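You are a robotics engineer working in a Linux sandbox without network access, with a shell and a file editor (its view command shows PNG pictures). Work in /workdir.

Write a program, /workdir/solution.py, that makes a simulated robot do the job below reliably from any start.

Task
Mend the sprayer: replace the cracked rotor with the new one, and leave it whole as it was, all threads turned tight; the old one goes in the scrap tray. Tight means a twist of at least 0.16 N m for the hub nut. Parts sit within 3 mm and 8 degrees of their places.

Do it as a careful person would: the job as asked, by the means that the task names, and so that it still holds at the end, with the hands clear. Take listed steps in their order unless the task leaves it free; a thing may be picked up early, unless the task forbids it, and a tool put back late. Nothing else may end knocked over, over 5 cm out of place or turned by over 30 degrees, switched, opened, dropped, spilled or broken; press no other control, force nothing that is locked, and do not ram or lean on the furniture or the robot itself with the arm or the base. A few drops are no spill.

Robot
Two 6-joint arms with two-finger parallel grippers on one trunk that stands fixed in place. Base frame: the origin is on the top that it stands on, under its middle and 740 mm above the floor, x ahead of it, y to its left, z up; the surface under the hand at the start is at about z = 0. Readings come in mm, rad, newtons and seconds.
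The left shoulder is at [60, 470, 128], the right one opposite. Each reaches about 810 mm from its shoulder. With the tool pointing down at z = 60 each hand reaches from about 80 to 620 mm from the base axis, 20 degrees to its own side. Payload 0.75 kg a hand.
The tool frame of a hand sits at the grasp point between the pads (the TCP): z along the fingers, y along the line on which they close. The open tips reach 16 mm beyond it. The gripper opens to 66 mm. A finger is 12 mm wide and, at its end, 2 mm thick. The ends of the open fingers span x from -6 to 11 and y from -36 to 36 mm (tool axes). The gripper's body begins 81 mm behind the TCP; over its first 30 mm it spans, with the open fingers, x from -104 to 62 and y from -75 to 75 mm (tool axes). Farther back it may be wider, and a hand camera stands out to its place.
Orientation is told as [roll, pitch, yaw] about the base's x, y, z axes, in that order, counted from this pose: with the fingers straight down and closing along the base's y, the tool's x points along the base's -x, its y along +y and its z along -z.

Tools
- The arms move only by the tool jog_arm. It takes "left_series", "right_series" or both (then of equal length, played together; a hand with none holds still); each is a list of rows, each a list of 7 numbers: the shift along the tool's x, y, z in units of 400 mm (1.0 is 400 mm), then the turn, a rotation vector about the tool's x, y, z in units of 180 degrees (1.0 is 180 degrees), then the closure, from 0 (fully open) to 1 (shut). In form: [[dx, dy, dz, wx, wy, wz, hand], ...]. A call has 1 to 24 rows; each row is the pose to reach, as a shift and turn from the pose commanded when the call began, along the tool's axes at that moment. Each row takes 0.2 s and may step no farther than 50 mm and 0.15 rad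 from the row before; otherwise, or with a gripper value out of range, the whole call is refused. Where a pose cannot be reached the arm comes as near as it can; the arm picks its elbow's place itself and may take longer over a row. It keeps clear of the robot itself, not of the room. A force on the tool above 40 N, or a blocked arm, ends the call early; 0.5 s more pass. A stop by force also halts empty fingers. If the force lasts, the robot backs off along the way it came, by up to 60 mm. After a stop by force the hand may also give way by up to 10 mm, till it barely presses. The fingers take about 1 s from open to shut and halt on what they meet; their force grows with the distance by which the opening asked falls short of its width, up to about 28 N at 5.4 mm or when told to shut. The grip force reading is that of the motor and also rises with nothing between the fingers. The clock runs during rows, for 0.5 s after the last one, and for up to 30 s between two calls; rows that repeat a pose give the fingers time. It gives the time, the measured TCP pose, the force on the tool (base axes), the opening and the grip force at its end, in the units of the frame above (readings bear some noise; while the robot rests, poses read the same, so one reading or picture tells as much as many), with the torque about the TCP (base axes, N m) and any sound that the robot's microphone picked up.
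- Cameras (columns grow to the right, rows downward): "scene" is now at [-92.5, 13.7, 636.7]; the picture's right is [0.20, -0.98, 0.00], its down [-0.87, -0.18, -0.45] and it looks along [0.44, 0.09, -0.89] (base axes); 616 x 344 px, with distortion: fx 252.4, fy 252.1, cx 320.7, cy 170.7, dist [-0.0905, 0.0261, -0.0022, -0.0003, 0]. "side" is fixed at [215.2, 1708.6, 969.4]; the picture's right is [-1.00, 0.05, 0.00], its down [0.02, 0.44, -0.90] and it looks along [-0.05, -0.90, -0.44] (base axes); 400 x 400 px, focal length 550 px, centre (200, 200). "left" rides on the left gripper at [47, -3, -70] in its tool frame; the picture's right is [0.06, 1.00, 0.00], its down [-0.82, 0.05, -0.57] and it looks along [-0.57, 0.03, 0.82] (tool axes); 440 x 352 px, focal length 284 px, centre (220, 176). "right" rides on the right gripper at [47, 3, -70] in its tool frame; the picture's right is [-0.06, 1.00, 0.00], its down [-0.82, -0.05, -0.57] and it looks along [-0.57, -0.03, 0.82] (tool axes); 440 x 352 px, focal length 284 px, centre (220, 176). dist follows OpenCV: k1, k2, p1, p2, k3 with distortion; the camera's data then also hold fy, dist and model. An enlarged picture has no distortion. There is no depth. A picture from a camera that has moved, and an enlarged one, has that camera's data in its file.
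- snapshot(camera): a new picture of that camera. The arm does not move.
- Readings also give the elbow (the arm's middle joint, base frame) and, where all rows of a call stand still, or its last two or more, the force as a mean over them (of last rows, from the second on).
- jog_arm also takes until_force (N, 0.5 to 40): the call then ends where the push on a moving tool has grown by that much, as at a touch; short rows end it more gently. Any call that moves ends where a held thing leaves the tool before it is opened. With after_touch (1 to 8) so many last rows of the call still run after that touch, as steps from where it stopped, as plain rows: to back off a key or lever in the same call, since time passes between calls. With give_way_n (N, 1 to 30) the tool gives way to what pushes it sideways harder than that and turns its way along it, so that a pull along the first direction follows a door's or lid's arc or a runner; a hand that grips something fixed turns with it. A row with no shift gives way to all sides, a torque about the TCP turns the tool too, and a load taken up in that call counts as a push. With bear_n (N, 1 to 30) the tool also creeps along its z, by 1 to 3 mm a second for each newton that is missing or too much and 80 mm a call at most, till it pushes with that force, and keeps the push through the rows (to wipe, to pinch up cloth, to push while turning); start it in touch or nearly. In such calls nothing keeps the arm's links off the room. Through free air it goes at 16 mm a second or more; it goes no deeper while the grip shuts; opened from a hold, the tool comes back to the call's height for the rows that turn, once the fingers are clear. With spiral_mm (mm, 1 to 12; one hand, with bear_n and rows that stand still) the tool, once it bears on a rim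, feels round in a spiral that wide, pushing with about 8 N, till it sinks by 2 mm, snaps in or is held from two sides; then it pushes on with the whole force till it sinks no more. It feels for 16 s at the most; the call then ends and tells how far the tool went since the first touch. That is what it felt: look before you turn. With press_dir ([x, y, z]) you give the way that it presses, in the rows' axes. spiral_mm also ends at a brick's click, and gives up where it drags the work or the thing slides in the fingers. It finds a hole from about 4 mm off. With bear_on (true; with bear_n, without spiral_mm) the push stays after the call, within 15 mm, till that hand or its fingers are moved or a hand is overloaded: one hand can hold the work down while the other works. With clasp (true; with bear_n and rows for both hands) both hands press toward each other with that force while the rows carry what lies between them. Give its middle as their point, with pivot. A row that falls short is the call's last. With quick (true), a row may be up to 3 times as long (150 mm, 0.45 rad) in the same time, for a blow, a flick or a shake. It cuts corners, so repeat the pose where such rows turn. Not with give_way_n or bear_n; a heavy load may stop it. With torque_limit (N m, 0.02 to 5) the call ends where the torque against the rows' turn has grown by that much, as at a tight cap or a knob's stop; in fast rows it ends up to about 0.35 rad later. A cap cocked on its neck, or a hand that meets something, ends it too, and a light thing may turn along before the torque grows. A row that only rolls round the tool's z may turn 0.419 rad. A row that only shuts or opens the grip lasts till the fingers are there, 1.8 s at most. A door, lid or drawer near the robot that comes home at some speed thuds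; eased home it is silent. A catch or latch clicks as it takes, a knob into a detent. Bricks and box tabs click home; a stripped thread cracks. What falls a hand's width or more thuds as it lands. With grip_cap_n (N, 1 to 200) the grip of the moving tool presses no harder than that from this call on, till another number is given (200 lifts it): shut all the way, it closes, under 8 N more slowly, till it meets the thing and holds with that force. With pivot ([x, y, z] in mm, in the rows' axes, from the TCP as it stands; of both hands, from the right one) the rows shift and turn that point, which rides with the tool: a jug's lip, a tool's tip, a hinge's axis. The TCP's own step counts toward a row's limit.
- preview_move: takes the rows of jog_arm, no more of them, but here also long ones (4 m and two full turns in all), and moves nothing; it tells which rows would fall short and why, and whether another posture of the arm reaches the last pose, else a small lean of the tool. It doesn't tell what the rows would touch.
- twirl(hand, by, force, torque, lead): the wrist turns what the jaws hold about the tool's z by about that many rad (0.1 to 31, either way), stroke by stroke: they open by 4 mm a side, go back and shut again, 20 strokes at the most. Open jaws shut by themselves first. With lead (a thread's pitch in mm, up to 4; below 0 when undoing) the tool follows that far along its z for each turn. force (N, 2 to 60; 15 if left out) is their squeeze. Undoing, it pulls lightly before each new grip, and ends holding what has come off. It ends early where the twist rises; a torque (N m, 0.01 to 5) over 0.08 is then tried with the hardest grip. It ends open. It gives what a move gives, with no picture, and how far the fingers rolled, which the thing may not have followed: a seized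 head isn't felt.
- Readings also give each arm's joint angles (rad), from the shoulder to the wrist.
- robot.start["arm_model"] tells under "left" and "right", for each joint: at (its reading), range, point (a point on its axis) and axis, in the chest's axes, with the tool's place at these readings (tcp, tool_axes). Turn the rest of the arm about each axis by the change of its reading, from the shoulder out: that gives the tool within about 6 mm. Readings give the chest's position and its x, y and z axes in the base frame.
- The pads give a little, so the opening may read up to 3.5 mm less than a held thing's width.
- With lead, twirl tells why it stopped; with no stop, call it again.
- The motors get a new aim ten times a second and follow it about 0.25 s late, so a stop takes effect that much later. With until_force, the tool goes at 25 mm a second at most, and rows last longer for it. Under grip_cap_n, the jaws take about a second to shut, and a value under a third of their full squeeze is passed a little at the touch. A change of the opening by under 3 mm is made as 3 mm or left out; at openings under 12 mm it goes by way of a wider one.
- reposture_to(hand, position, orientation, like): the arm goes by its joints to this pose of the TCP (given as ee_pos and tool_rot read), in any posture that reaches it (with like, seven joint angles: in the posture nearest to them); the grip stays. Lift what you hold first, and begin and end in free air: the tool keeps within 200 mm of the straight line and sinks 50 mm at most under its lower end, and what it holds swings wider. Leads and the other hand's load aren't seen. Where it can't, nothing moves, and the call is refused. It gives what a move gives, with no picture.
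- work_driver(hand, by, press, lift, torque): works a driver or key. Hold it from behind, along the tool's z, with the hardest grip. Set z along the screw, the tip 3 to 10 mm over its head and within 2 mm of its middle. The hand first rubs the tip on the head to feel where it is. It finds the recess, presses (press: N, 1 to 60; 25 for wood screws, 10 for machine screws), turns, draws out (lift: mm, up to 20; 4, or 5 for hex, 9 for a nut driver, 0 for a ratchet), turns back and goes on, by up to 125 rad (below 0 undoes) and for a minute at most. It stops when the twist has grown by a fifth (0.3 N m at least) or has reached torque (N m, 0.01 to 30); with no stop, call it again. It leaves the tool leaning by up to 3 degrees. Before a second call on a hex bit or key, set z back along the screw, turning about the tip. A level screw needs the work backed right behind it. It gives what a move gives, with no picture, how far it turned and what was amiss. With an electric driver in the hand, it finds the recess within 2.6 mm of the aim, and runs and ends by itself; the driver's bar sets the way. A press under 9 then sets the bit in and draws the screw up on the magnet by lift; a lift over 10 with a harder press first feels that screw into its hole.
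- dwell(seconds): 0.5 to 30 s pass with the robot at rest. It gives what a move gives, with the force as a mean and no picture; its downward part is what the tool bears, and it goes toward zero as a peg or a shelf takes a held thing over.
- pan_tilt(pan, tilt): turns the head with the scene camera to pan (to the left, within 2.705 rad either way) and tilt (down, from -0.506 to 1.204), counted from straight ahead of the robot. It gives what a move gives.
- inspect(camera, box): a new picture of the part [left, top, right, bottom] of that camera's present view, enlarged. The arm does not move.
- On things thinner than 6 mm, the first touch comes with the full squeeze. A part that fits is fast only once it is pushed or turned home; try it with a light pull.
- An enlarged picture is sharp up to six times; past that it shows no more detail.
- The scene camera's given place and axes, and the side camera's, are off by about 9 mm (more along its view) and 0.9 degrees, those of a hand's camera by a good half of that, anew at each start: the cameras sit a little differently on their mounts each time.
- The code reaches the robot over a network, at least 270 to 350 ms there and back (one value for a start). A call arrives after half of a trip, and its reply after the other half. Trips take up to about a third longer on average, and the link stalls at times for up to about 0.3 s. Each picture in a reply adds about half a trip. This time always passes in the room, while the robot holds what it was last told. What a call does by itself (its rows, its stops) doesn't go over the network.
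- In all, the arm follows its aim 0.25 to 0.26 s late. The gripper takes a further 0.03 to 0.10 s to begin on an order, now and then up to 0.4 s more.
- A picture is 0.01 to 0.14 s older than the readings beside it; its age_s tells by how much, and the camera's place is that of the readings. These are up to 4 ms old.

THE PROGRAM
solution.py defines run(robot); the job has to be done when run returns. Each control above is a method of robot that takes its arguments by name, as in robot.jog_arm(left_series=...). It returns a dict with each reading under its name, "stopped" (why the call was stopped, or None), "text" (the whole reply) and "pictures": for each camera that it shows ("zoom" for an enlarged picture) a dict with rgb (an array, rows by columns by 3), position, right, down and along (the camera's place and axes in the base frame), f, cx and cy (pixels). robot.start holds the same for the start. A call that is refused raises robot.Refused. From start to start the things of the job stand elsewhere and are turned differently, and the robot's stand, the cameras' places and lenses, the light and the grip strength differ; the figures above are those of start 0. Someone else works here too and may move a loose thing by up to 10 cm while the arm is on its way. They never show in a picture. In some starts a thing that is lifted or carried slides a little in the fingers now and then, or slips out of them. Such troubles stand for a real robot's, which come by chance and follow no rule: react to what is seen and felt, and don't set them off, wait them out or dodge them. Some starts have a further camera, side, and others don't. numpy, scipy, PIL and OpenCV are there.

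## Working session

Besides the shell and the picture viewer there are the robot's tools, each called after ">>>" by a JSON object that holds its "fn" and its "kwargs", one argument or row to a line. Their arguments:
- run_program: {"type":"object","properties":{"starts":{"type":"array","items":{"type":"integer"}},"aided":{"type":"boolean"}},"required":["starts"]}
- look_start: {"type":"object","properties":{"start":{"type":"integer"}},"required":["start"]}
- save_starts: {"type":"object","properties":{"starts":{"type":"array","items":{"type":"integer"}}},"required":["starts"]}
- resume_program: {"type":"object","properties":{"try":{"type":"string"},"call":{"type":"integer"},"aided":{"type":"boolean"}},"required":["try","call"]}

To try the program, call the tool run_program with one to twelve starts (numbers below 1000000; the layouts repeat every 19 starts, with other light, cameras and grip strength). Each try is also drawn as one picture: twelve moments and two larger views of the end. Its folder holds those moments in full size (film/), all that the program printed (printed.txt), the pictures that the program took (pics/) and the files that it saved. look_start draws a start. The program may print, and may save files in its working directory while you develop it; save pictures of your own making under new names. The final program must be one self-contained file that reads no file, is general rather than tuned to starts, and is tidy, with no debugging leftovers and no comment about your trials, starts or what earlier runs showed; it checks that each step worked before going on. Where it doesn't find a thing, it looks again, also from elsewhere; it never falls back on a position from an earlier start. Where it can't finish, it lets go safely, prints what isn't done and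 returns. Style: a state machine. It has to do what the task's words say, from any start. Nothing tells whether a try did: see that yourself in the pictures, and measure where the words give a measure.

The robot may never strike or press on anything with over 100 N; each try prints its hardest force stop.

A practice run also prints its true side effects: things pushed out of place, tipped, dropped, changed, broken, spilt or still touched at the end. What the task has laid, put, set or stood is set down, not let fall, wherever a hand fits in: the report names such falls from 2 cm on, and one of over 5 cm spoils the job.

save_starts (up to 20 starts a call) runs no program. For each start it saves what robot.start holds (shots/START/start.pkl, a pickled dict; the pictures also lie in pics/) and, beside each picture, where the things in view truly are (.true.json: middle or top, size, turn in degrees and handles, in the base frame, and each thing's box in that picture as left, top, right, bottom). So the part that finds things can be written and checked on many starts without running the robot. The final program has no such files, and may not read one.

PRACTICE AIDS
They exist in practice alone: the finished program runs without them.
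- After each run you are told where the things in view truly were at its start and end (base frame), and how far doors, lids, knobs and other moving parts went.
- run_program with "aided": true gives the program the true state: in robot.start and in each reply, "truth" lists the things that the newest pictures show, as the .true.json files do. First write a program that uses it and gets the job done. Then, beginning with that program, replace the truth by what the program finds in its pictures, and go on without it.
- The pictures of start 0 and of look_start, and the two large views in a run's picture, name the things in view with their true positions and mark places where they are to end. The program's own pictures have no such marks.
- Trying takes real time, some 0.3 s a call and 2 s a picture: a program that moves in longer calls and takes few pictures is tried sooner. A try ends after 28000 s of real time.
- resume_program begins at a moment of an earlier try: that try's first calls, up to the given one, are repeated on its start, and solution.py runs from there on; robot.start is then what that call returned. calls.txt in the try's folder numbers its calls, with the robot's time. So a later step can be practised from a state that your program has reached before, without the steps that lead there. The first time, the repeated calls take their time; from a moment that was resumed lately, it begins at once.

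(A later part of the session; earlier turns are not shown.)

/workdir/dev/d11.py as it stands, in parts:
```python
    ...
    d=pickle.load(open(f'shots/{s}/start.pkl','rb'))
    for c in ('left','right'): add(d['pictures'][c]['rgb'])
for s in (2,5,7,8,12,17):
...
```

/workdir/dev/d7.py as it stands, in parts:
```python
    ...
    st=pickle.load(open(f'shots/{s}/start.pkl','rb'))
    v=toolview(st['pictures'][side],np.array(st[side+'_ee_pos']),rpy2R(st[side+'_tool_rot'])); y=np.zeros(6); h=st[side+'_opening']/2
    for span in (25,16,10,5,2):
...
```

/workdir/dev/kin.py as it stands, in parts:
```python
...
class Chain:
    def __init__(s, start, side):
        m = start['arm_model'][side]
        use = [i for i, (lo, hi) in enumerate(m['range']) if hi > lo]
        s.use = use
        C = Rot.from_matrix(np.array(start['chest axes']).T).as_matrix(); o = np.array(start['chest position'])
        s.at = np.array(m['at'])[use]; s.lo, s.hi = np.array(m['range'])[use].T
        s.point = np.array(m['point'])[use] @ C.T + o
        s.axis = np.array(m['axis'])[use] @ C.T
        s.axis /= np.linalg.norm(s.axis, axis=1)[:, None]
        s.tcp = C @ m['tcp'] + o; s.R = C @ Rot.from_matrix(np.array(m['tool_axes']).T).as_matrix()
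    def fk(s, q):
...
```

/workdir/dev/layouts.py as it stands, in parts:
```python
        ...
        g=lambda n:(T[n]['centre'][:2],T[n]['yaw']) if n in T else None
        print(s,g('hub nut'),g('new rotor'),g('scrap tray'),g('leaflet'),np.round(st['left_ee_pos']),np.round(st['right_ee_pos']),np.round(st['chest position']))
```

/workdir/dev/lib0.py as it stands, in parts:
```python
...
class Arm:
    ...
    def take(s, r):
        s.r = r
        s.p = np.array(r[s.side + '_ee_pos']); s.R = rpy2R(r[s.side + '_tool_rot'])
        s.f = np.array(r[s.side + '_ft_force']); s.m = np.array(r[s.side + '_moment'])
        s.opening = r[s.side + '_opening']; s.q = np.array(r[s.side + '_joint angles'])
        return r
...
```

View /workdir/runs/010_start12/film.png

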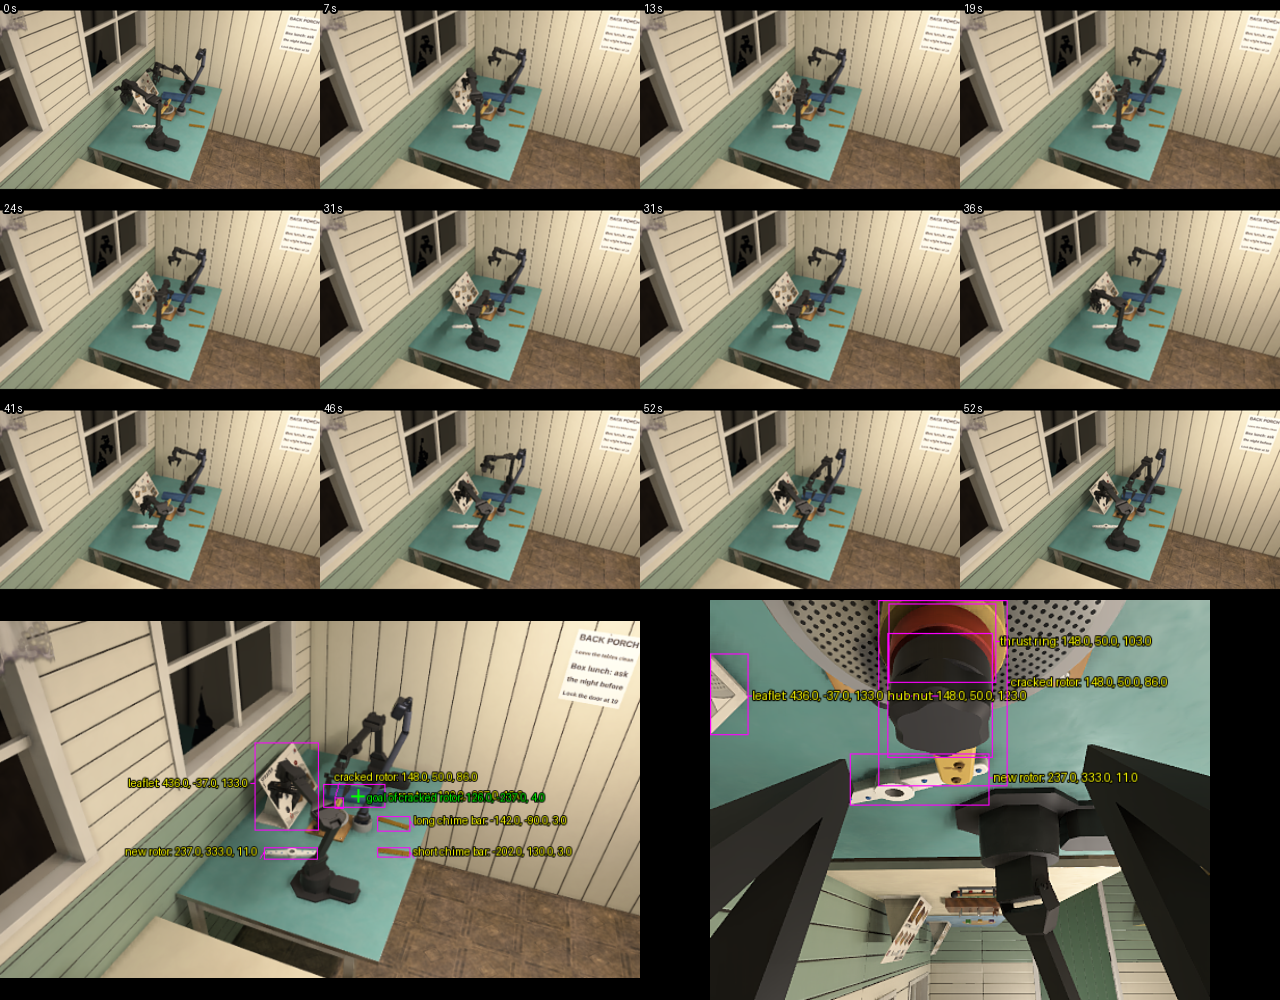

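```bash
mkdir -p /workdir/src && cd /workdir && cat > src/p1.py <<'EOF'
"""Mend the sprayer: take off nut, ring and cracked rotor, fit the new rotor, ring and nut.

Lengths are in mm, angles in rad. All seeing is done with the hand cameras. The dotted filter disc
of the sprayer serves as a calibration target, so every pose is held in a work frame in which that
disc lies level at the place where it was first seen.
"""
import itertools
from collections import Counter, namedtuple

import cv2
import numpy as np
from scipy.ndimage import distance_transform_edt, map_coordinates, maximum_filter
from scipy.optimize import least_squares
from scipy.spatial import cKDTree
from scipy.spatial.transform import Rotation

# ---------------------------------------------------------------- geometry

UP = np.array([0.0, 0.0, 1.0])
FLIP = np.diag([-1.0, 1.0, -1.0])
TURN = 2 * np.pi


def rotation(vector):
    return Rotation.from_rotvec(vector).as_matrix()


def rotvec(matrix):
    return Rotation.from_matrix(matrix).as_rotvec()


def frame(*axes):
    """The rotation matrix that has these three axes."""
    return Rotation.from_matrix(np.array(axes).T).as_matrix()


def wrap(angle, period=TURN):
    return (angle + period / 2) % period - period / 2


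def span(vector):
    """The horizontal length of a vector."""
    return np.hypot(vector[0], vector[1])


class Pose:
    def __init__(self, p=(0, 0, 0), R=np.eye(3)):
        self.p, self.R = np.array(p, float), R

    def __matmul__(self, other):
        return Pose(self.apply(other.p), self.R @ other.R)

    def inv(self):
        return Pose(-self.p @ self.R, self.R.T)

    def apply(self, points):
        return np.asarray(points) @ self.R.T + self.p

    def shifted(self, shift):
        return Pose(self.p + shift, self.R)

    def at_height(self, z):
        return Pose((self.p[0], self.p[1], z), self.R)

    def turned(self, vector, pivot=None):
        pivot = self.p if pivot is None else pivot
        turn = rotation(vector)
        return Pose(pivot + turn @ (self.p - pivot), turn @ self.R)

    @property
    def heading(self):
        return np.arctan2(-self.R[0, 1], self.R[1, 1])

    @property
    def lean(self):
        return np.arccos(np.clip(self.R[2, 2], -1, 1))


def upright(p, heading):
    return Pose(p, rotation(UP * heading))


def downward(p, heading, tilt=0.0):
    """A tool pose with the fingers down; the camera looks toward the heading."""
    return Pose(p, rotation(UP * heading) @ FLIP @ rotation((0, tilt, 0)))


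def line(start, goal, turn, step=25.0, step_turn=0.12):
    """Positions and rotations from start to goal, turning by so much about the vertical."""
    rest = rotvec(rotation(-UP * turn) @ goal.R @ start.R.T)
    count = max(np.linalg.norm(goal.p - start.p) / step, (abs(turn) + np.linalg.norm(rest)) / step_turn, 1)
    share = np.linspace(0, 1, int(np.ceil(count)) + 1)[1:, None]
    return start.p + share * (goal.p - start.p), rotation(share * UP * turn) @ rotation(share * rest) @ start.R


# ---------------------------------------------------------------- the things of the job

DISC_Z, DOT_PITCH, DOT_RINGS = 60.5, 4.8, range(4, 16)
SHOULDER_Z, STUD_TOP, THREAD_START, THREAD_PITCH = 109.0, 122.0, 118.6, 1.5
TRAY_FLOOR = 4.0

# A shape is a stack of level sections; each gives the signed distance from its edge.
ROTOR_LEVELS = np.array([0, 1.8, 4.5, 7, 10, 13, 15.4, 18.5, 22])
RING_LEVELS = np.linspace(0, 11, 5)
NUT_LEVELS = np.array([0, 4.5, 9, 13.5, 13.9, 16.8, 19.7, 22.6, 25.5, 28])
TRAY_LEVELS = np.linspace(0, 35, 4)
BORE = 12.65


def rounded_corner(a, b, radius):
    a, b = a + radius, b + radius
    return np.hypot(np.maximum(a, 0), np.maximum(b, 0)) + np.minimum(np.maximum(a, b), 0) - radius


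def rotor_sections(x, y):
    r = np.hypot(x, y)
    blade = rounded_corner(abs(x) - 130.5, abs(y) - (19.0 - 0.056 * abs(x)), 9.0)
    blade = np.where((ROTOR_LEVELS > 1) & (ROTOR_LEVELS < 16), blade, np.inf)
    return np.maximum(np.minimum(blade, r - 26.1), BORE - r)


def ring_sections(x, y):
    r = np.hypot(x, y)
    return np.maximum(r - 21.0, BORE - r)


def nut_sections(x, y):
    radius = np.select([NUT_LEVELS < 13.7, NUT_LEVELS < 27], [18.83, 18.19], 15.5)
    lobes = np.select([NUT_LEVELS < 13.7, NUT_LEVELS < 27], [0.0, 1.35], 1.07)
    return np.hypot(x, y) - radius - lobes * np.cos(6 * np.arctan2(y, x))


def tray_sections(x, y):
    return rounded_corner(abs(x) - 165.0, abs(y) - 60.0, 6.0)


# half: half length and width; period: the turn after which it looks the same (0: round);
# pad: where the pads' middle goes (ahead, up); width: the opening that holds it; seat: its height in the sprayer.
Part = namedtuple('Part', 'name colour levels sections half period pad width seat')
NUT = Part('hub nut', 'dark', tuple(NUT_LEVELS), nut_sections, (20, 20), TURN / 6, (2.0, 17.0), 37.5, 109.0)
RING = Part('thrust ring', 'red', tuple(RING_LEVELS), ring_sections, (21, 21), 0.0, (0.0, 11.5), 41.0, 97.0)
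OLD = Part('cracked rotor', 'yellow', tuple(ROTOR_LEVELS), rotor_sections, (131, 26), np.pi, (0.0, 13.0), 51.0, 75.0)
NEW = OLD._replace(name='new rotor', colour='white')
TRAY = Part('scrap tray', 'blue', tuple(TRAY_LEVELS), tray_sections, (165, 60), np.pi, None, None, None)

# ---------------------------------------------------------------- the hand

PAD = np.array([2.0, 0.0, 8.0])
CAMERA = np.array([47.0, 0.0, -70.0])
FINGER_X = 2.5


def finger_edges(opening, length=None):
    """Three edges of each finger that the camera sees against the background, with the finger's side."""
    edges = []
    for side in (-1, 1):
        near = np.array([FINGER_X + 5.08, side * opening / 2, 16.0])
        far, outer = near - (10.16, 0, 0), near + (0, side * 1.38, 0)
        edges += [(near, far, side),
                  (far, far + np.array([-0.343, side * 0.094, -1]) * (length or 40) * (1.5 if length else 1), side),
                  (outer + np.array([0.2, side * 0.454, -1]) * (length or 25), outer, side)]
    return edges


def hand_points():
    """Points on the underside of fingers, camera, body and wrist, in the tool frame."""
    boxes = [(-3, 8, 35, 16), (-12, 13, 47, -10), (-21, 18, 58, -35), (-29, 23, 70, -60),
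             (25, 75, 25, -48), (-104, 62, 75, -81), (-104, 85, 80, -130), (-60, 60, 60, -200)]
    return np.array([(x, y, z) for x0, x1, half, z in boxes
                     for x in np.linspace(x0, x1, 2 + (x1 - x0) // 35)
                     for y in np.linspace(-half, half, 3 + half // 30)])


HAND_POINTS = hand_points()


class Trouble(Exception):
    """A step did not work; it may be tried again."""


class Dropped(Trouble):
    """The hand no longer holds its part."""


EOF
cat > src/p2.py <<'EOF'
# ---------------------------------------------------------------- seeing

class View:
    """A hand camera's picture, with the readings that go with it and the camera's pose in the work frame."""

    def __init__(self, picture, arm):
        self.rgb = picture['rgb']
        self.K = np.array([[picture['f'], 0, picture['cx'] - 0.5], [0, picture['f'], picture['cy'] - 0.5], [0, 0, 1]])
        self.reading, self.joints, self.opening = arm.reading, arm.joints, arm.opening
        self.mount = arm.reading.inv() @ Pose(picture['position'],
                                              frame(picture['right'], picture['down'], picture['along']))
        self.arm = arm
        self.camera = arm.camera_of(self)
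        self.size = np.array(self.rgb.shape[1::-1])

    def project(self, points, camera=None):
        seen = (camera or self.camera).inv().apply(np.atleast_2d(points)) @ self.K.T
        return seen[:, :2] / np.maximum(seen[:, 2:], 1.0)

    def rays(self, pixels, camera=None):
        return np.c_[pixels, np.ones(len(pixels))] @ np.linalg.inv(self.K).T @ (camera or self.camera).R.T

    def ground(self, pixels, z, camera=None):
        """Where these pixels meet the level plane at height z."""
        camera = camera or self.camera
        rays = self.rays(pixels, camera)
        return camera.p + rays * ((z - camera.p[2]) / np.minimum(rays[:, 2:], -1e-3))

    def plan(self, image, corner, cell, count, flags=cv2.INTER_LINEAR):
        """The image as seen from above, on a square of the level plane through corner."""
        plane = np.c_[(cell, 0, 0), (0, cell, 0), corner - self.camera.p]
        return cv2.warpPerspective(image.astype(np.float32), self.K @ self.camera.R.T @ plane, (count, count),
                                   flags=flags | cv2.WARP_INVERSE_MAP)

    def sample(self, mask, pixels):
        """The mask at these pixels, false outside the picture."""
        spot = np.round(np.clip(pixels, -1, self.size)).astype(int)
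        return np.pad(mask, (0, 1))[spot[:, 1], spot[:, 0]]

    def clear(self):
        """The pixels that no finger hides."""
        hidden = np.zeros(self.rgb.shape[:2], np.uint8)
        edges = finger_edges(self.opening + (0.0 if self.opening > 65 else 0.8), 60)
        for finger in (edges[:3], edges[3:]):
            corners = self.project([point for edge in finger for point in edge[:2]], self.arm.mount_of(self))
            cv2.fillConvexPoly(hidden, cv2.convexHull(np.round(corners).astype(np.int32)), 1)
        reach = int(round(self.K[0, 0] / 70))
        return cv2.dilate(hidden, np.ones((2 * reach + 1,) * 2, np.uint8)) == 0

    def chroma(self):
        """Red over green, blue over green and brightness."""
        smooth = cv2.GaussianBlur(self.rgb.astype(np.float32), (0, 0), 0.9) + 6
        return smooth[..., 0] / smooth[..., 1], smooth[..., 2] / smooth[..., 1], smooth.mean(2)

    def mask(self, colour):
        red, blue, light = self.chroma()
        red, blue, light = (value / scale for value, scale in zip((red, blue, light), self.arm.balance))
        neutral = (red > 0.9) & (red < 1.3) & (blue > 0.72) & (blue < 1.15)
        mask = {'table': (red < 0.88) & (blue > 0.7) & (blue < 1.07) & (light > 0.25),
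                'blue': (blue > 1.1) & (red < 1.05) & (light > 0.15),
                'red': red > 1.75,
                'yellow': (blue < 0.64) & (red > 0.98) & (red < 1.4) & (light > 0.25),
                'warm': (blue < 0.74) & (red > 1.0) & (red < 1.75),
                'white': neutral & (light > 0.75),
                'dark': (neutral & (light < 0.7)) | ((light < 0.3) & (red > 0.8) & (red < 1.4))}[colour]
        size = 5 if colour in ('dark', 'white') else 2 if colour == 'red' else 3
        return cv2.morphologyEx(mask.astype(np.uint8), cv2.MORPH_OPEN, np.ones((size, size), np.uint8)) > 0


def colour_balance(views):
    """This camera's colour cast and brightness, taken from the table top."""
    samples = []
    for view in views:
        red, blue, light = view.chroma()
        table = (red < 0.92) & (blue > 0.7) & (blue < 1.1) & (light > 40) & view.clear()
        samples.append(np.c_[red[table], blue[table], light[table]])
    samples = np.vstack(samples)
    if len(samples) < 5000:
        raise Trouble('the table top is not in view')
    return np.median(samples, axis=0) / (0.76, 0.9, 1.0)


def edge_normal(view, edge, mount):
    """The ends of a finger edge in the picture and the normal that points away from the finger."""
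    first, last = view.project(edge[:2], mount)
    along = (last - first) / np.linalg.norm(last - first)
    return first, last, -edge[2] * np.array([along[1], -along[0]])


def find_fingers(views):
    """Pixels on each edge of the open fingers, which stay dark while the background changes."""
    view = views[0]
    grey = np.mean([np.log(each.rgb.mean(2) + 25) for each in views], axis=0)
    grey = cv2.GaussianBlur(grey, (0, 0), 0.7)
    edges, shares = finger_edges(view.opening), np.linspace(0.15, 0.85, 12)[:, None]

    def rise(pixels, normal, reach):
        inner, outer = (map_coordinates(grey, np.moveaxis((pixels + k * normal)[..., ::-1], -1, 0),
                                        order=1, mode='nearest') for k in (-reach, reach))
        return outer - inner

    shifts = np.array(list(itertools.product(np.arange(-11, 11.1, 0.8), np.arange(-8, 8.1, 0.8), range(-15, 16))))
    score = np.zeros(len(shifts))
    for edge in edges:
        normal = edge_normal(view, edge, view.mount)[2]
        points = edge[0] + shares[::2] * (edge[1] - edge[0]) - shifts[:, None]
        pixels = view.project(points.reshape(-1, 3), view.mount)
        score += np.minimum(rise(pixels, normal, 2.5), 0.6).reshape(len(shifts), -1).sum(1)
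    mount, offsets, found = view.mount.shifted(shifts[score.argmax()]), np.arange(-4, 4.01, 0.1), []
    for edge in edges:
        first, last, normal = edge_normal(view, edge, mount)
        pixels = (first + shares * (last - first))[:, None] + offsets[:, None] * normal
        steps = rise(pixels, normal, 0.7)
        found.append((edge, pixels[np.arange(len(pixels)), steps.argmax(1)][steps.max(1) > 0.08]))
    return found


def dots_in_ring(ring):
    return 6 * ring + (ring >= 12)


def find_dots(view, centre):
    """The pixels of small dark dots on the plane of the filter disc."""
    scale, half = 3.0, 115
    corner, count = centre - (half, half, 0), int(2 * half * scale)
    grey = np.log(np.maximum(view.plan(view.rgb.mean(2), corner, 1 / scale, count, cv2.INTER_CUBIC), 0) + 8)
    inside = view.plan(np.ones(view.rgb.shape[:2]), corner, 1 / scale, count) > 0.99
    inside = cv2.erode(inside.astype(np.uint8), np.ones((17, 17), np.uint8), borderValue=0) > 0
    fine = cv2.GaussianBlur(grey, (0, 0), 0.7 * scale)
    pit = cv2.GaussianBlur(grey, (0, 0), 1.6 * scale) - fine
    y, x = np.nonzero((pit == cv2.dilate(pit, np.ones((7, 7), np.uint8))) & (pit > 0.04) & inside)
    circle = np.round(2.3 * scale * np.exp(1j * np.arange(12) * TURN / 12))
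    around = fine[y[:, None] + circle.imag.astype(int), x[:, None] + circle.real.astype(int)] - fine[y, x][:, None]
    keep = (around.min(1) > 0.07) & (around.min(1) > 0.4 * around.max(1))
    x, y = x[keep], y[keep]
    if len(x) < 8:
        return np.zeros((0, 2))
    dx = 0.5 * (pit[y, x - 1] - pit[y, x + 1]) / (pit[y, x - 1] - 2 * pit[y, x] + pit[y, x + 1] - 1e-9)
    dy = 0.5 * (pit[y - 1, x] - pit[y + 1, x]) / (pit[y - 1, x] - 2 * pit[y, x] + pit[y + 1, x] - 1e-9)
    dots = corner + np.c_[x + dx, y + dy, np.zeros(len(x))] / scale
    return view.project(dots[cKDTree(dots).query(dots, k=3)[0][:, 2] < 7.5])


def fit_disc(view, disc, doubt):
    """The camera pose that puts the dots on the disc; doubt is how far off it may be, in steps of two degrees."""
    pixels = find_dots(view, disc.p)
    if len(pixels) < 50:
        return None

    def flat(camera):
        return disc.inv().apply(view.ground(pixels, disc.p[2], camera))[:, :2]

    def moved(camera, change):
        return camera.turned(change[:3] / 75, disc.p).shifted(change[3:])

    def refine(camera, misfit, **options):
        change = least_squares(lambda c: np.r_[misfit(flat(moved(camera, c))), 0.03 * c], np.zeros(6),
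                               max_nfev=12, **options).x
        return moved(camera, change)

    grid = np.fft.fftfreq(256, 1 / 256)
    radius = np.hypot(grid[:, None], grid)
    dotted = (radius > DOT_PITCH * (DOT_RINGS[0] - 0.5)) & (radius < DOT_PITCH * (DOT_RINGS[-1] + 0.5))
    rings = np.fft.rfft2(np.where(dotted, np.cos(TURN * radius / DOT_PITCH), -0.5))
    tilts, reach, guesses = np.radians(2.0) * np.arange(-doubt, doubt + 1), 12 + 8 * doubt, []
    for tilt in itertools.product(tilts, tilts, [0]):
        camera = view.camera.turned(tilt, disc.p)
        for scale in 1 + 0.025 * np.arange(-doubt - 1, doubt + 2):
            cells = np.clip(np.round(flat(camera) * scale + 128), 0, 255).astype(int)
            image = np.zeros((256, 256))
            image[cells[:, 0], cells[:, 1]] = 1
            score = np.fft.irfft2(np.fft.rfft2(image) * rings)[128 - reach:129 + reach, 128 - reach:129 + reach]
            shift = np.array([*np.unravel_index(score.argmax(), score.shape), reach]) - reach
            guesses.append((score.max(), Pose(disc.p + scale * (camera.p - disc.p) - disc.R @ shift, camera.R)))
    model = np.concatenate([DOT_PITCH * k * np.exp(1j * np.arange(dots_in_ring(k)) * TURN / dots_in_ring(k))
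                            for k in DOT_RINGS])
    model = cKDTree(np.c_[model.real, model.imag])
    for _, camera in sorted(guesses, key=lambda guess: -guess[0])[:6]:
        for slack in (0.6, 0.4, 0.25):
            ring = np.clip(np.round(np.linalg.norm(flat(camera), axis=1) / DOT_PITCH), DOT_RINGS[0], DOT_RINGS[-1])
            camera = refine(camera, lambda dots: np.linalg.norm(dots, axis=1) - ring * DOT_PITCH,
                            loss='cauchy', f_scale=slack)
        turns, angles = np.radians(np.arange(-180, 180, 0.25)), np.arctan2(*flat(camera).T[::-1])
        turn = turns[np.cos(dots_in_ring(ring) * (angles + turns[:, None])).sum(1).argmax()]
        camera = camera.turned(UP * turn, disc.p)
        for slack in (1.5, 0.8, 0.5):
            gap, match = model.query(flat(camera))
            camera = refine(camera, lambda dots: (dots - model.data[match])[gap < slack].ravel())
        if (model.query(flat(camera))[0] < 0.5).sum() > max(45, 0.75 * len(pixels)):
            return camera
    return None


def outline(view, mask, clear):
    """Sub-pixel points on the edge of a mask, away from the fingers and the picture's border."""
    contours = cv2.findContours(mask.astype(np.uint8), cv2.RETR_LIST, cv2.CHAIN_APPROX_NONE)[0]
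    points = np.vstack([np.zeros((0, 2), int)] + [contour[:, 0] for contour in contours if len(contour) > 20])
    points = points[(points > 3).all(1) & (points < view.size - 4).all(1) & view.sample(clear, points)]
    if not len(points):
        return points
    slope = np.gradient(cv2.GaussianBlur(mask.astype(np.float32), (0, 0), 1.5))
    normals = -np.stack(slope[::-1], axis=-1)[points[:, 1], points[:, 0]]
    normals /= np.linalg.norm(normals, axis=1, keepdims=True) + 1e-9
    offsets = np.arange(-2.5, 3.6, 0.25)
    across = (points[:, None] + offsets[:, None] * normals[:, None]).astype(np.float32)
    colours = cv2.remap(cv2.GaussianBlur(view.rgb.astype(np.float32), (0, 0), 0.7),
                        across[..., 0], across[..., 1], cv2.INTER_CUBIC)
    steepest = np.linalg.norm(colours[:, 4:] - colours[:, :-4], axis=2).argmax(1)
    return points + offsets[steepest + 2, None] * normals


def outside(view, pixels, part, pose):
    """How far these pixels lie outside the part's silhouette, in pixels."""
    camera = pose.inv() @ view.camera
    rays = view.rays(pixels, camera)
    depth = (np.array(part.levels) - camera.p[2]) / np.where(abs(rays[:, 2:]) < 1e-3, 1e-3, rays[:, 2:])
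    distance = part.sections(camera.p[0] + depth * rays[:, :1], camera.p[1] + depth * rays[:, 1:2])
    return np.where(depth > 1, distance * view.K[0, 0] / np.maximum(depth, 1), 1e3).min(1)


# fill: share of the silhouette that has the colour; spill: the same just outside it; seen: share in view.
Sighting = namedtuple('Sighting', 'pose fill spill seen')


def fit_part(view, part, guess, doubt):
    """Fit the part's silhouette to the picture; doubt holds the guess's errors along and about the part's axes."""
    mask, clear = view.mask(part.colour), view.clear()
    middle, doubt = Pose(UP * part.levels[-1] / 2), np.array(doubt, float)
    per_mm = view.K[0, 0] / np.linalg.norm(guess.p - view.camera.p)

    def placed(change):
        return guess @ middle @ Pose(change[:3] * doubt[:3], rotation(change[3:] * doubt[3:])) @ middle.inv()

    def misfit(change, pixels, slack):
        gaps = outside(view, pixels, part, placed(change)) / slack
        return np.r_[gaps / np.sqrt(1 + gaps ** 2) * max(0.5, slack / 4), change]

    edge, change = outline(view, mask, clear), np.zeros(6)
    for slack in (max(6.0, 4 * per_mm), max(3.0, 1.5 * per_mm), 1.5, 1.0):
        near = edge[abs(outside(view, edge, part, placed(change))) < 2.5 * slack]
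        if len(near) < 25:
            return Sighting(guess, 0.0, 1.0, 0.0)
        change = least_squares(misfit, change, args=(near, slack), max_nfev=15, diff_step=1e-3).x
    pose = placed(change)
    box = view.project(pose.apply(list(itertools.product(*[(-h, h) for h in part.half], (0, part.levels[-1])))))
    low, high = np.maximum(box.min(0) - 8, -150), np.minimum(box.max(0) + 8, view.size + 150)
    pixels = np.stack(np.meshgrid(*np.linspace(low, high, 90).T), axis=-1).reshape(-1, 2)
    gaps, visible, coloured = outside(view, pixels, part, pose), view.sample(clear, pixels), view.sample(mask, pixels)
    body, border = visible & (gaps < -1), visible & (gaps > 2) & (gaps < 7)
    return Sighting(pose, coloured[body].sum() / max(body.sum(), 1), coloured[border].sum() / max(border.sum(), 1),
                    body.sum() / max((gaps < -1).sum(), 1))


def footprints(view, part, around, reach, count=3):
    """The most likely level poses of the part within reach of a point, by its colour and footprint."""
    cell, margin = (2.0 if part.half[0] < 50 else 4.0), part.half[0] + 12
    size = 2 * int((reach + margin) / cell) + 1
    corner = around + (-(size // 2) * cell, -(size // 2) * cell, 0.6 * part.levels[-1])
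    evidence = view.plan((2.0 * view.mask(part.colour) - 1) * view.clear(), corner, cell, size)
    axis = np.arange(-int(margin / cell), int(margin / cell) + 1) * cell
    spots = axis + 1j * axis[:, None]
    headings = np.radians(np.arange(0, 180, 3)) if part.period == np.pi else np.zeros(1)
    scores = []
    for heading in headings:
        local = (spots * np.exp(-1j * heading))[..., None]
        gap = part.sections(local.real, local.imag).min(-1)
        inner, rim = gap < 0, (gap > 3) & (gap < 12)
        scores.append(cv2.filter2D(evidence, -1, (inner / inner.sum() - 0.5 * rim / rim.sum()).astype(np.float32),
                                   borderType=cv2.BORDER_CONSTANT))
    best, which, poses = np.max(scores, axis=0), np.argmax(scores, axis=0), []
    rows, columns = np.indices(best.shape)
    best[np.hypot(rows - size // 2, columns - size // 2) * cell > reach] = -1
    while len(poses) < count and best.max() > 0.3:
        row, column = np.unravel_index(best.argmax(), best.shape)
        poses.append(upright((corner[0] + column * cell, corner[1] + row * cell, around[2]),
                             headings[which[row, column]]))
        best[np.hypot(rows - row, columns - column) * cell < part.half[1] + 10] = -1
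    return poses


def ring_spots(view):
    """Where the red ring may be, the spots with most wood and yellow around them first."""
    _, _, stats, centres = cv2.connectedComponentsWithStats((view.mask('red') & view.clear()).astype(np.uint8))
    spots = view.ground(centres[1:][stats[1:, cv2.CC_STAT_AREA] >= 8], RING.seat + 5)
    spots[:, 2] = DISC_Z
    warmth = np.array([view.plan(view.mask('warm'), spot - (130, 130, 0), 4.0, 65).mean() for spot in spots])
    return [spots[i] for i in np.argsort(-warmth)[:3] if warmth[i] > 0.05]


EOF
cat > src/p3.py <<'EOF'
# ---------------------------------------------------------------- moving

class Chain:
    """The kinematics of one arm."""

    def __init__(self, start, side):
        model = start['arm_model'][side]
        chest = Pose(start['chest position'], frame(*start['chest axes']))
        self.used = [i for i, (low, high) in enumerate(model['range']) if high > low]
        self.at = np.array(model['at'])[self.used]
        self.low, self.high = np.array(model['range'])[self.used].T
        self.points = chest.apply(np.array(model['point'])[self.used])
        self.axes = np.array(model['axis'])[self.used] @ chest.R.T
        self.axes /= np.linalg.norm(self.axes, axis=1, keepdims=True)
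        self.tool = chest @ Pose(model['tcp'], frame(*model['tool_axes']))

    def forward(self, joints, with_jacobian=False):
        link, axes, points = Pose(), [], []
        for axis, point, turn in zip(self.axes, self.points, rotation(self.axes * (joints - self.at)[:, None])):
            axes.append(link.R @ axis)
            points.append(link.apply(point))
            link = link @ Pose(point - turn @ point, turn)
        tool = link @ self.tool
        if with_jacobian:
            return tool, np.hstack([np.cross(axes, tool.p - np.array(points)) / 200, axes]).T
        return tool

    def inverse(self, goal, joints):
        for _ in range(30):
            tool, jacobian = self.forward(joints, True)
            error = np.r_[(goal.p - tool.p) / 200, rotvec(goal.R @ tool.R.T)]
            if abs(error).max() < 1e-4:
                return joints
            step = np.linalg.solve(jacobian.T @ jacobian + 1e-5 * np.eye(6), jacobian.T @ error)
            joints = joints + step * min(1, 0.4 / abs(step).max())
        return None


class Arm:
    """One arm with its camera. It learns the errors of its joint readings and of its camera's mount."""

    # Joint offsets, shift and turn of the camera on its mount, shift of the work frame.
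    ERRORS = np.r_[[0.03] * 6, 3.0, 3.0, 4.5, [0.006] * 3, 20.0, 20.0, 4.0]

    def __init__(self, robot, side):
        self.robot, self.side = robot, side
        self.chain = Chain(robot.start, side)
        self.shoulder = self.chain.points[1]
        self.outward = np.sign(self.shoulder[1])
        self.errors, self.nudge, self.balance = np.zeros(15), Pose(), np.array([1.0, 1.0, 120.0])
        self.fingers, self.disc_fits = [], []
        self.closure, self.part, self.hold = 0.0, None, None
        self.note(robot.start)

    def note(self, reply):
        side = self.side
        self.reading = Pose(reply[side + '_ee_pos'], Rotation.from_euler('xyz', reply[side + '_tool_rot']).as_matrix() @ FLIP)
        self.joints = np.array(reply[side + '_joint angles'])[self.chain.used]
        self.opening = reply[side + '_opening']
        self.force, self.moment = np.array(reply[side + '_ft_force']), np.array(reply[side + '_moment'])
        self.stopped = reply.get('stopped')
        self.pose = self.nudge @ self.corrected(self, self.errors)

    def corrected(self, state, errors):
        bend = self.chain.forward(state.joints + errors[:6]) @ self.chain.forward(state.joints).inv()
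        return (bend @ state.reading).shifted(errors[12:])

    def mount_of(self, view, errors=None):
        errors = self.errors if errors is None else errors
        return view.mount.turned(errors[9:12], CAMERA).shifted(errors[6:9])

    def camera_of(self, view):
        return self.nudge @ self.corrected(view, self.errors) @ self.mount_of(view)

    def look(self, around=None, radius=None):
        """A new picture, enlarged to a sphere around a point if one is given."""
        view = View(self.robot.snapshot(camera=self.side)['pictures'][self.side], self)
        if around is None:
            return view
        half = view.size / 2 * min(1, radius * view.K[0, 0] / np.linalg.norm(around - view.camera.p) / (view.size[1] / 2))
        middle = np.clip(view.project(around)[0], half, view.size - half)
        box = [int(value) for value in (*(middle - half), *(middle + half))]
        return View(self.robot.inspect(camera=self.side, box=box)['pictures']['zoom'], self)

    def calibrate(self, open_view, disc):
        """Find the errors that best explain the finger edges and all fits of the disc."""
        def misfit(scaled):
            errors, gaps = scaled * self.ERRORS, [scaled]
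            mount = self.mount_of(open_view, errors)
            for edge, pixels in self.fingers:
                first, _, normal = edge_normal(open_view, edge, mount)
                gaps.append(np.arcsinh((pixels - first) @ normal) / 1.2)
            for view, camera in self.disc_fits:
                error = self.corrected(view, errors) @ self.mount_of(view, errors) @ camera.inv()
                gaps += [(error.apply(disc.p) - disc.p) / 0.7, rotvec(error.R) / 0.005]
            return np.concatenate(gaps)

        self.errors = least_squares(misfit, self.errors / self.ERRORS, max_nfev=20).x * self.ERRORS
        self.nudge = Pose()
        self.pose = self.corrected(self, self.errors)

    def anchor(self, view, camera):
        """Take up the small rest between the calibration and a new fit of the disc."""
        self.nudge = camera @ self.camera_of(view).inv() @ self.nudge
        self.pose = self.nudge @ self.corrected(self, self.errors)
        view.camera = camera

    def solve(self, goal, joints=None):
        """The joint readings for a pose in the work frame, near the given ones; None if out of reach."""
        joints = self.joints if joints is None else joints
        rest = self.reading.inv() @ self.chain.forward(self.joints)
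        found = self.chain.inverse((self.nudge.inv() @ goal).shifted(-self.errors[12:]) @ rest, joints + self.errors[:6])
        if found is None or found[2] < 0.2:
            return None
        found = found - self.errors[:6]
        return found if (found > self.chain.low + 0.04).all() and (found < self.chain.high - 0.04).all() else None

    def posture(self, goal):
        """The joint readings for a pose anywhere, with the elbow up; None if out of reach."""
        bearing = np.arctan2(*(goal.p - self.shoulder)[1::-1])
        swing = bearing * self.chain.axes[0, 2]
        return self.solve(goal, np.array([swing, 0.3, 1.5, 0.0, 1.3, wrap(goal.heading - bearing)]))

    def trace(self, legs):
        """The joint readings along legs of (start, goal, turn); None if some pose is out of reach."""
        joints, traced = self.joints, []
        for leg in legs:
            traced.append([])
            for p, R in zip(*line(*leg)):
                joints = self.solve(Pose(p, R), joints)
                if joints is None:
                    return None
                traced[-1].append(joints)
        return traced

    def send(self, steps, **options):
        """Run rows of (shift, turn) in the tool's axes."""
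        rows = [[float(value) for value in (*np.divide(shift, 400), *np.divide(turn, np.pi), self.closure)]
                for shift, turn in steps]
        self.note(self.robot.jog_arm(**{self.side + '_series': rows}, **options))

    def follow(self, traced):
        origin = self.chain.forward(self.joints)
        for leg in traced:
            for first in range(0, len(leg), 22):
                poses = [self.chain.forward(joints) for joints in leg[first:first + 22]]
                steps = [origin.inv() @ pose for pose in poses]
                self.send([(step.p, rotvec(step.R)) for step in steps])
                origin = poses[-1]
                self.check_hold()
                if self.stopped:
                    raise Trouble('the %s arm was stopped: %s' % (self.side, self.stopped))

    def shift(self, shift, turn=(0, 0, 0), step=10.0, **options):
        """A short straight move, given in the work frame's axes."""
        shift, turn = np.array(shift, float) @ self.pose.R, np.array(turn, float) @ self.pose.R
        count = int(min(np.ceil(max(np.linalg.norm(shift) / step, np.linalg.norm(turn) / 0.1, 1)), 24))
        self.send([(shift * i / count, turn * i / count) for i in range(1, count + 1)], **options)

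    def toward(self, goal, gain=1.0, **options):
        self.shift(gain * (goal.p - self.pose.p), gain * rotvec(goal.R @ self.pose.R.T), **options)

    def settle(self, goal, across=1.0, along=2.0, tries=6):
        """Work off what sag and friction leave between the tool and the goal."""
        for _ in range(tries):
            gap = goal.p - self.pose.p
            if span(gap) < across and abs(gap[2]) < along and np.linalg.norm(rotvec(goal.R @ self.pose.R.T)) < 0.025:
                return
            self.toward(goal, 0.75)

    def roll(self, angle, step=0.4, rest=0, **options):
        count = int(np.ceil(abs(angle) / step))
        self.send([((0, 0, 0), (0, 0, angle * min(i + 1, count) / count)) for i in range(count + rest)], **options)

    def grip(self, closure):
        self.closure = closure
        self.send([((0, 0, 0), (0, 0, 0))] * 2)

    def release(self, closure=0.0):
        self.part = self.hold = None
        self.grip(closure)

    def check_hold(self):
        if self.part and self.opening < self.part.width - 14:
            raise Dropped('the %s left the %s hand' % (self.part.name, self.side))

    def points(self):
        """Points on the hand and on what it holds, in the tool frame."""
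        if not self.part:
            return HAND_POINTS
        length, width = self.part.half
        corners = [(x, y, 0) for x in np.linspace(-length, length, 2 + length // 12) for y in (-width, width)]
        return np.vstack([HAND_POINTS, self.hold.apply(corners)])


class Room:
    """How high things may stand on each spot of the table: lines of sight to the table top carve the space."""

    CELL, CORNER, SHAPE, TALL, LOW = 10.0, np.array([-300.0, -700.0]), (120, 140), 280.0, 40.0

    def __init__(self, arms):
        self.spots = self.CORNER + np.moveaxis(np.indices(self.SHAPE), 0, -1) * self.CELL
        self.carved = np.full(self.SHAPE, self.TALL)
        self.robot_parts = np.where(self.distance((0, 0)) < 45, 700.0, 0.0)
        for arm in arms:
            for radius, height in ((110, 80.0), (70, 250.0)):
                self.robot_parts = np.maximum(self.robot_parts, height * (self.distance(arm.shoulder) < radius))
        self.sprayer, self.sprayer_top = None, NUT.seat + NUT.levels[-1]
        self.update()

    def distance(self, point):
        return np.linalg.norm(self.spots - point[:2], axis=-1)

    def carve(self, view):
        free = ((view.mask('table') | view.mask('blue')) & view.clear()).astype(np.uint8)
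        free = cv2.erode(free, np.ones((5, 5), np.uint8)) > 0
        flat = self.spots.reshape(-1, 2)
        for z in np.arange(0, min(self.TALL, view.camera.p[2] - 60), 10.0):
            seen = view.sample(free, view.project(np.c_[flat, np.full(len(flat), z)])).reshape(self.SHAPE)
            self.carved[seen] = np.minimum(self.carved[seen], z)

    def update(self):
        heights = self.carved.copy()
        if self.sprayer:
            local = abs((self.spots - self.sprayer.p[:2]) @ self.sprayer.R[:2, :2])
            radius = self.distance(self.sprayer.p)
            heights[radius < 135] = np.minimum(heights[radius < 135], DISC_Z + 5)
            heights[(local[..., 0] < 135) & (local[..., 1] < 22)] = RING.seat
            heights[radius < 22] = self.sprayer_top
        self.heights = maximum_filter(np.maximum(heights, self.robot_parts), size=5)

    def intrusion(self, points, floor=LOW):
        """How deep these points reach into what may stand there, with a margin; the last axis but one is a body."""
        cells = np.clip(np.round((points[..., :2] - self.CORNER) / self.CELL), 0, np.array(self.SHAPE) - 1).astype(int)
        heights = np.maximum(self.heights[cells[..., 0], cells[..., 1]], floor)
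        return np.clip((heights + 6 - points[..., 2]).max(-1), 0, 100)

    def route(self, arm, goal):
        """Joint readings along the lowest short way to the goal that keeps hand and load clear."""
        start, body, ways = arm.pose, arm.points(), []
        shortest = wrap(goal.heading - start.heading)
        end = arm.posture(goal)
        if end is None:
            raise Trouble('the %s arm cannot reach that far' % arm.side)
        swing = (end[0] - arm.joints[0]) * arm.chain.axes[0, 2]
        turn = shortest + TURN * np.round((end[-1] - arm.joints[-1] + swing - shortest) / TURN)
        middle = (start.p + goal.p) / 2
        stops = [None, start.p, goal.p] + [middle + (x, y, 0) for x, y in itertools.product(range(-180, 181, 45), repeat=2)]
        for height, stop in itertools.product((0, 90, 125, 160, 195, 250, 325), stops):
            if 0 < height <= min(start.p[2], goal.p[2]):
                continue
            first, last = start.at_height(max(start.p[2], height)), goal.at_height(max(goal.p[2], height))
            ends = [first, last] if stop is None else [first] + [Pose((*stop[:2], pose.p[2]), pose.R) for pose in (first, last)] + [last]
            poses = [start] + ends + [goal]
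            legs = [(a, b, turn if i == len(ends) // 2 else 0.0) for i, (a, b) in enumerate(zip(poses, poses[1:]))]
            legs = [leg for leg in legs if np.linalg.norm(leg[1].p - leg[0].p) > 0.5 or leg[0].R is not leg[1].R]
            ways.append((sum(np.linalg.norm(b.p - a.p) + 30 for a, b, _ in legs), legs))
        best, least = None, np.inf
        for length, legs in sorted(ways, key=lambda way: way[0]):
            if length >= least:
                break
            cost = length + 20 * sum(self.intrusion(p[:, None] + body @ R.transpose(0, 2, 1)).sum()
                                     for p, R in (line(*leg) for leg in legs))
            traced = arm.trace(legs) if cost < least else None
            if traced:
                best, least = traced, cost
        if best is None:
            raise Trouble('the %s arm finds no way there' % arm.side)
        return best

    def travel(self, arm, goal):
        arm.follow(self.route(arm, goal))

    def open_space(self):
        """The distance of each spot from the nearest one that is not bare table."""
        return distance_transform_edt((self.carved == 0) & (self.robot_parts == 0)) * self.CELL


EOF
cat > dev/t1.py <<'EOF'
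import sys,pickle,time
exec(open('src/p1.py').read()+open('src/p2.py').read()+open('src/p3.py').read())
sys.path.insert(0,'dev'); from mos import mosaic
np.set_printoptions(suppress=True,linewidth=200,precision=2)
class Rb: pass
def mkview(arm,e):
    arm.reading=Pose(e['p'],e['R']); arm.joints=e['q'][arm.chain.used]; arm.opening=e['opening']
    return View(e['pic'],arm)
if __name__=='__main__':
  for s in (2,5,7,8,12,17):
    log={e['tag']:e for e in pickle.load(open(f'runs/010_start{s}/log.pkl','rb'))}
    rb=Rb(); rb.start=pickle.load(open(f'runs/010_start{s}/start.pkl','rb'))
    A=Arm(rb,'left'); t=time.time()
    V={k:mkview(A,log[k]) for k in ('s','map','g','a','b','c','d','sz','e','fz','gz','hz')}
    print(s,'fk err',max(np.linalg.norm(A.chain.forward(v.joints).p-v.reading.p) for v in V.values()).round(2), 'posture',max(abs(A.posture(v.reading)-v.joints).max() for v in V.values()).round(3))
    A.balance=colour_balance([V['s'],V['map'],V['g']])
    fingers=find_fingers([V['s'],V['map'],V['g']]); A.fingers=fingers
    A.calibrate(V['s'],Pose()); print('  fingers',A.errors[6:9],A.errors[9:12]*57,[len(p) for _,p in fingers],A.balance,round(time.time()-t,1)); ef=A.errors.copy()
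    V['s'].camera=A.camera_of(V['s']); sp=ring_spots(V['s']); print('  spots',sp)
    c=[t for t in log['a']['truth'] if t['name']=='hub nut'][0]['centre']; disc=upright((c[0],c[1],DISC_Z),-np.pi/2)
    for k in ('sz','a','b','c','d','e','fz','gz','hz'):
        v=V[k]; v.camera=A.camera_of(v); t=time.time(); cam=fit_disc(v,disc,3 if not A.disc_fits else 1)
        if cam: A.disc_fits.append((v,cam)); A.calibrate(V['s'],disc)
        else: print('  nofit',k)
    print('  both',A.errors[6:9],A.errors[9:12]*57,A.errors[:6],round(time.time()-t,1))
    A.fingers=[]; A.calibrate(V['s'],disc); print('  disc only',A.errors[6:9],A.errors[9:12]*57, 'diff',(A.errors-ef)[6:9])
EOF
python3 dev/t1.py
```

```text
Traceback (most recent call last):
  File "/workdir/dev/t1.py", line 15, in <module>
    print(s,'fk err',max(np.linalg.norm(A.chain.forward(v.joints).p-v.reading.p) for v in V.values()).round(2), 'posture',max(abs(A.posture(v.reading)-v.joints).max() for v in V.values()).round(3))
                                                                                                                          ~~~^^^^^^^^^^^^^^^^^^^^^^^^^^^^^^^^^^^^^^^^^^^^^^^^^^^^^^^^^^^^^^
  File "/workdir/dev/t1.py", line 15, in <genexpr>
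    print(s,'fk err',max(np.linalg.norm(A.chain.forward(v.joints).p-v.reading.p) for v in V.values()).round(2), 'posture',max(abs(A.posture(v.reading)-v.joints).max() for v in V.values()).round(3))
                                                                                                                                  ~~~~~~~~~~~~~~~~~~~~^~~~~~~~~
TypeError: unsupported operand type(s) for -: 'NoneType' and 'float'
```

```bash
cd /workdir; cat > dev/t0.py <<'EOF'
exec(open('dev/t1.py').read().split("if __name__")[0])
s=2
log={e['tag']:e for e in pickle.load(open(f'runs/010_start{s}/log.pkl','rb'))}
rb=Rb(); rb.start=pickle.load(open(f'runs/010_start{s}/start.pkl','rb'))
for side,tags in (('left',('s','map','a','c','d','f')),('right',('rmap','ra','rb'))):
  A=Arm(rb,side); print(A.chain.axes[0],A.chain.axes[-1])
  for k in tags:
    v=mkview(A,log[k]); print(k,v.joints,A.posture(v.reading),round(v.reading.heading,2),np.arctan2(*(v.reading.p-A.shoulder)[1::-1]).round(2))
EOF
python3 dev/t0.py
```

```text
[ 0.  0. -1.] [ 0.01 -0.01  1.  ]
s [ 0.97  0.03  1.19 -0.01  1.92 -0.6 ] [ 0.97  0.03  1.19 -0.01  1.92 -0.6 ] -1.56 -0.96
map [ 0.88 -0.19  1.68 -0.31  1.99 -0.78] [ 0.88 -0.19  1.68 -0.31  1.99 -0.78] -1.58 -0.65
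a [ 1.2   0.07  1.54 -0.01  1.54 -0.37] [ 1.2   0.07  1.54 -0.01  1.54 -0.37] -1.57 -1.2
c [1.25 0.3  1.37 0.   1.47 1.25] [1.26 0.3  1.37 0.   1.47 1.25] -0.01 -1.26
d [1.25 0.3  1.37 0.   1.47 2.82] [1.26 0.3  1.37 0.   1.47 2.82] 1.57 -1.25
f [ 1.53 -0.46  2.23 -0.    1.35  0.53] [ 1.53 -0.46  2.23 -0.    1.35  0.53] -1.0 -1.53
[0. 0. 1.] [-0.01 -0.   -1.  ]
rmap [ 0.94 -0.07  1.45 -0.19  2.   -0.7 ] [ 0.94 -0.07  1.45 -0.19  2.   -0.7 ] 1.58 0.82
ra [ 1.23 -0.11  1.74  0.05  1.35 -0.36] [ 1.23 -0.11  1.74  0.05  1.35 -0.36] 1.57 1.26
rb [ 1.24  0.22  1.53  0.19  0.92 -0.41] [ 1.24  0.22  1.53  0.19  0.92 -0.41] 1.57 1.3
```

```bash
cd /workdir; python3 - <<'EOF'
import re
s=open('src/p3.py').read()
s=s.replace("""        swing = bearing * self.chain.axes[0, 2]
        return self.solve(goal, np.array([swing, 0.3, 1.5, 0.0, 1.3, wrap(goal.heading - bearing)]))""",
"""        return self.solve(goal, np.array([self.sense * bearing, 0.3, 1.5, 0, 1.3, self.sense * wrap(bearing - goal.heading)]))""")
s=s.replace("""        self.outward = np.sign(self.shoulder[1])
""","""        self.outward, self.sense = np.sign(self.shoulder[1]), np.sign(self.chain.axes[0, 2])
""")
s=s.replace("""        swing = (end[0] - arm.joints[0]) * arm.chain.axes[0, 2]
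        turn = shortest + TURN * np.round((end[-1] - arm.joints[-1] + swing - shortest) / TURN)
""","""        swing, *_, roll = end - arm.joints
        turn = shortest + TURN * np.round((arm.sense * (swing - roll) - shortest) / TURN)
""")
open('src/p3.py','w').write(s)
s=open('dev/t1.py').read()
s=s.replace("'posture',max(abs(A.posture(v.reading)-v.joints).max() for v in V.values()).round(3))","[(k,v.joints) for k,v in V.items() if A.posture(v.reading) is None])")
open('dev/t1.py','w').write(s)
EOF
python3 dev/t1.py
```

```text
2 fk err 0.91 [('e', array([1.24, 0.3 , 1.37, 0.01, 1.48, 3.06]))]
  fingers [ 5.06 -3.92  1.45] [-0.02  0.13 -0.11] [12, 12, 12, 12, 12, 12] [  0.96   0.98 109.37] 0.3
  spots [array([195.94,  61.45,  60.5 ])]
  both [ 4.62 -4.36  0.93] [-0.21  0.59 -0.25] [ 0.01  0.01 -0.   -0.02 -0.01  0.01] 0.3
  disc only [ 6.06 -4.46 -0.61] [-0.26  0.41  0.  ] diff [ 1.   -0.54 -2.06]
5 fk err 0.62 []
  fingers [ 2.68  3.08 -4.61] [ 0.04  0.05 -0.56] [12, 12, 12, 12, 12, 12] [  0.96   1.01 131.31] 0.3
  spots [array([297.43,  46.82,  60.5 ])]
  both [ 1.99  3.1  -5.31] [ 0.05  0.69 -0.55] [-0.01 -0.   -0.    0.03  0.03  0.04] 0.3
  disc only [ 3.8   3.12 -4.05] [ 0.    0.49 -0.14] diff [1.12 0.04 0.56]
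7 fk err 0.74 [('e', array([1.15, 0.37, 1.27, 0.01, 1.5 , 3.06]))]
  fingers [ 1.78 -1.63  8.4 ] [ 0.31  0.06 -0.12] [12, 12, 12, 12, 12, 12] [  0.96   1.02 121.21] 0.2
  spots [array([247.36,  59.2 ,  60.5 ])]
  both [ 1.62 -1.28  8.15] [0.48 0.27 0.  ] [ 0.01  0.01 -0.   -0.01 -0.    0.  ] 0.3
  disc only [ 2.3  -1.23  3.18] [0.48 0.19 0.01] diff [ 0.52  0.41 -5.22]
8 fk err 1.04 [('e', array([0.89, 0.74, 0.65, 0.01, 1.76, 3.06]))]
  fingers [ 0.35 -0.55 -6.48] [ 0.12 -0.09 -0.05] [12, 12, 12, 12, 12, 12] [  0.92   1.04 121.43] 0.2
  spots []
  both [ 0.3   0.03 -6.87] [0.43 0.07 0.09] [-0.01  0.    0.02  0.04 -0.02  0.  ] 0.3
  disc only [ 2.32 -1.22 -6.44] [ 0.29 -0.17  0.01] diff [ 1.96 -0.67  0.03]
12 fk err 0.76 [('e', array([1.36, 0.26, 1.43, 0.01, 1.45, 3.06]))]
  fingers [ 3.3   0.87 -0.7 ] [-0.08 -0.08  0.18] [12, 12, 12, 12, 12, 12] [  1.03   0.98 135.03] 0.2
  spots [array([161.04,  48.43,  60.5 ])]
  both [ 3.17  1.32 -0.96] [0.11 0.09 0.32] [ 0.   -0.    0.   -0.02  0.    0.02] 0.3
  disc only [ 4.23  1.86 -2.56] [ 0.2  -0.03 -0.04] diff [ 0.93  0.99 -1.86]
17 fk err 0.62 []
  fingers [-6.33 -0.49  4.04] [ 0.07 -0.3  -0.01] [12, 12, 12, 12, 12, 12] [  0.95   1.02 126.06] 0.3
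  spots [array([372.67,  37.01,  60.5 ])]
  nofit hz
  both [-6.5  -0.33  3.79] [ 0.17 -0.09  0.03] [ 0.02  0.    0.01 -0.05  0.01  0.04] 0.0
  disc only [-4.68 -0.62  3.04] [ 0.12 -0.29 -0.07] diff [ 1.65 -0.13 -0.99]
```

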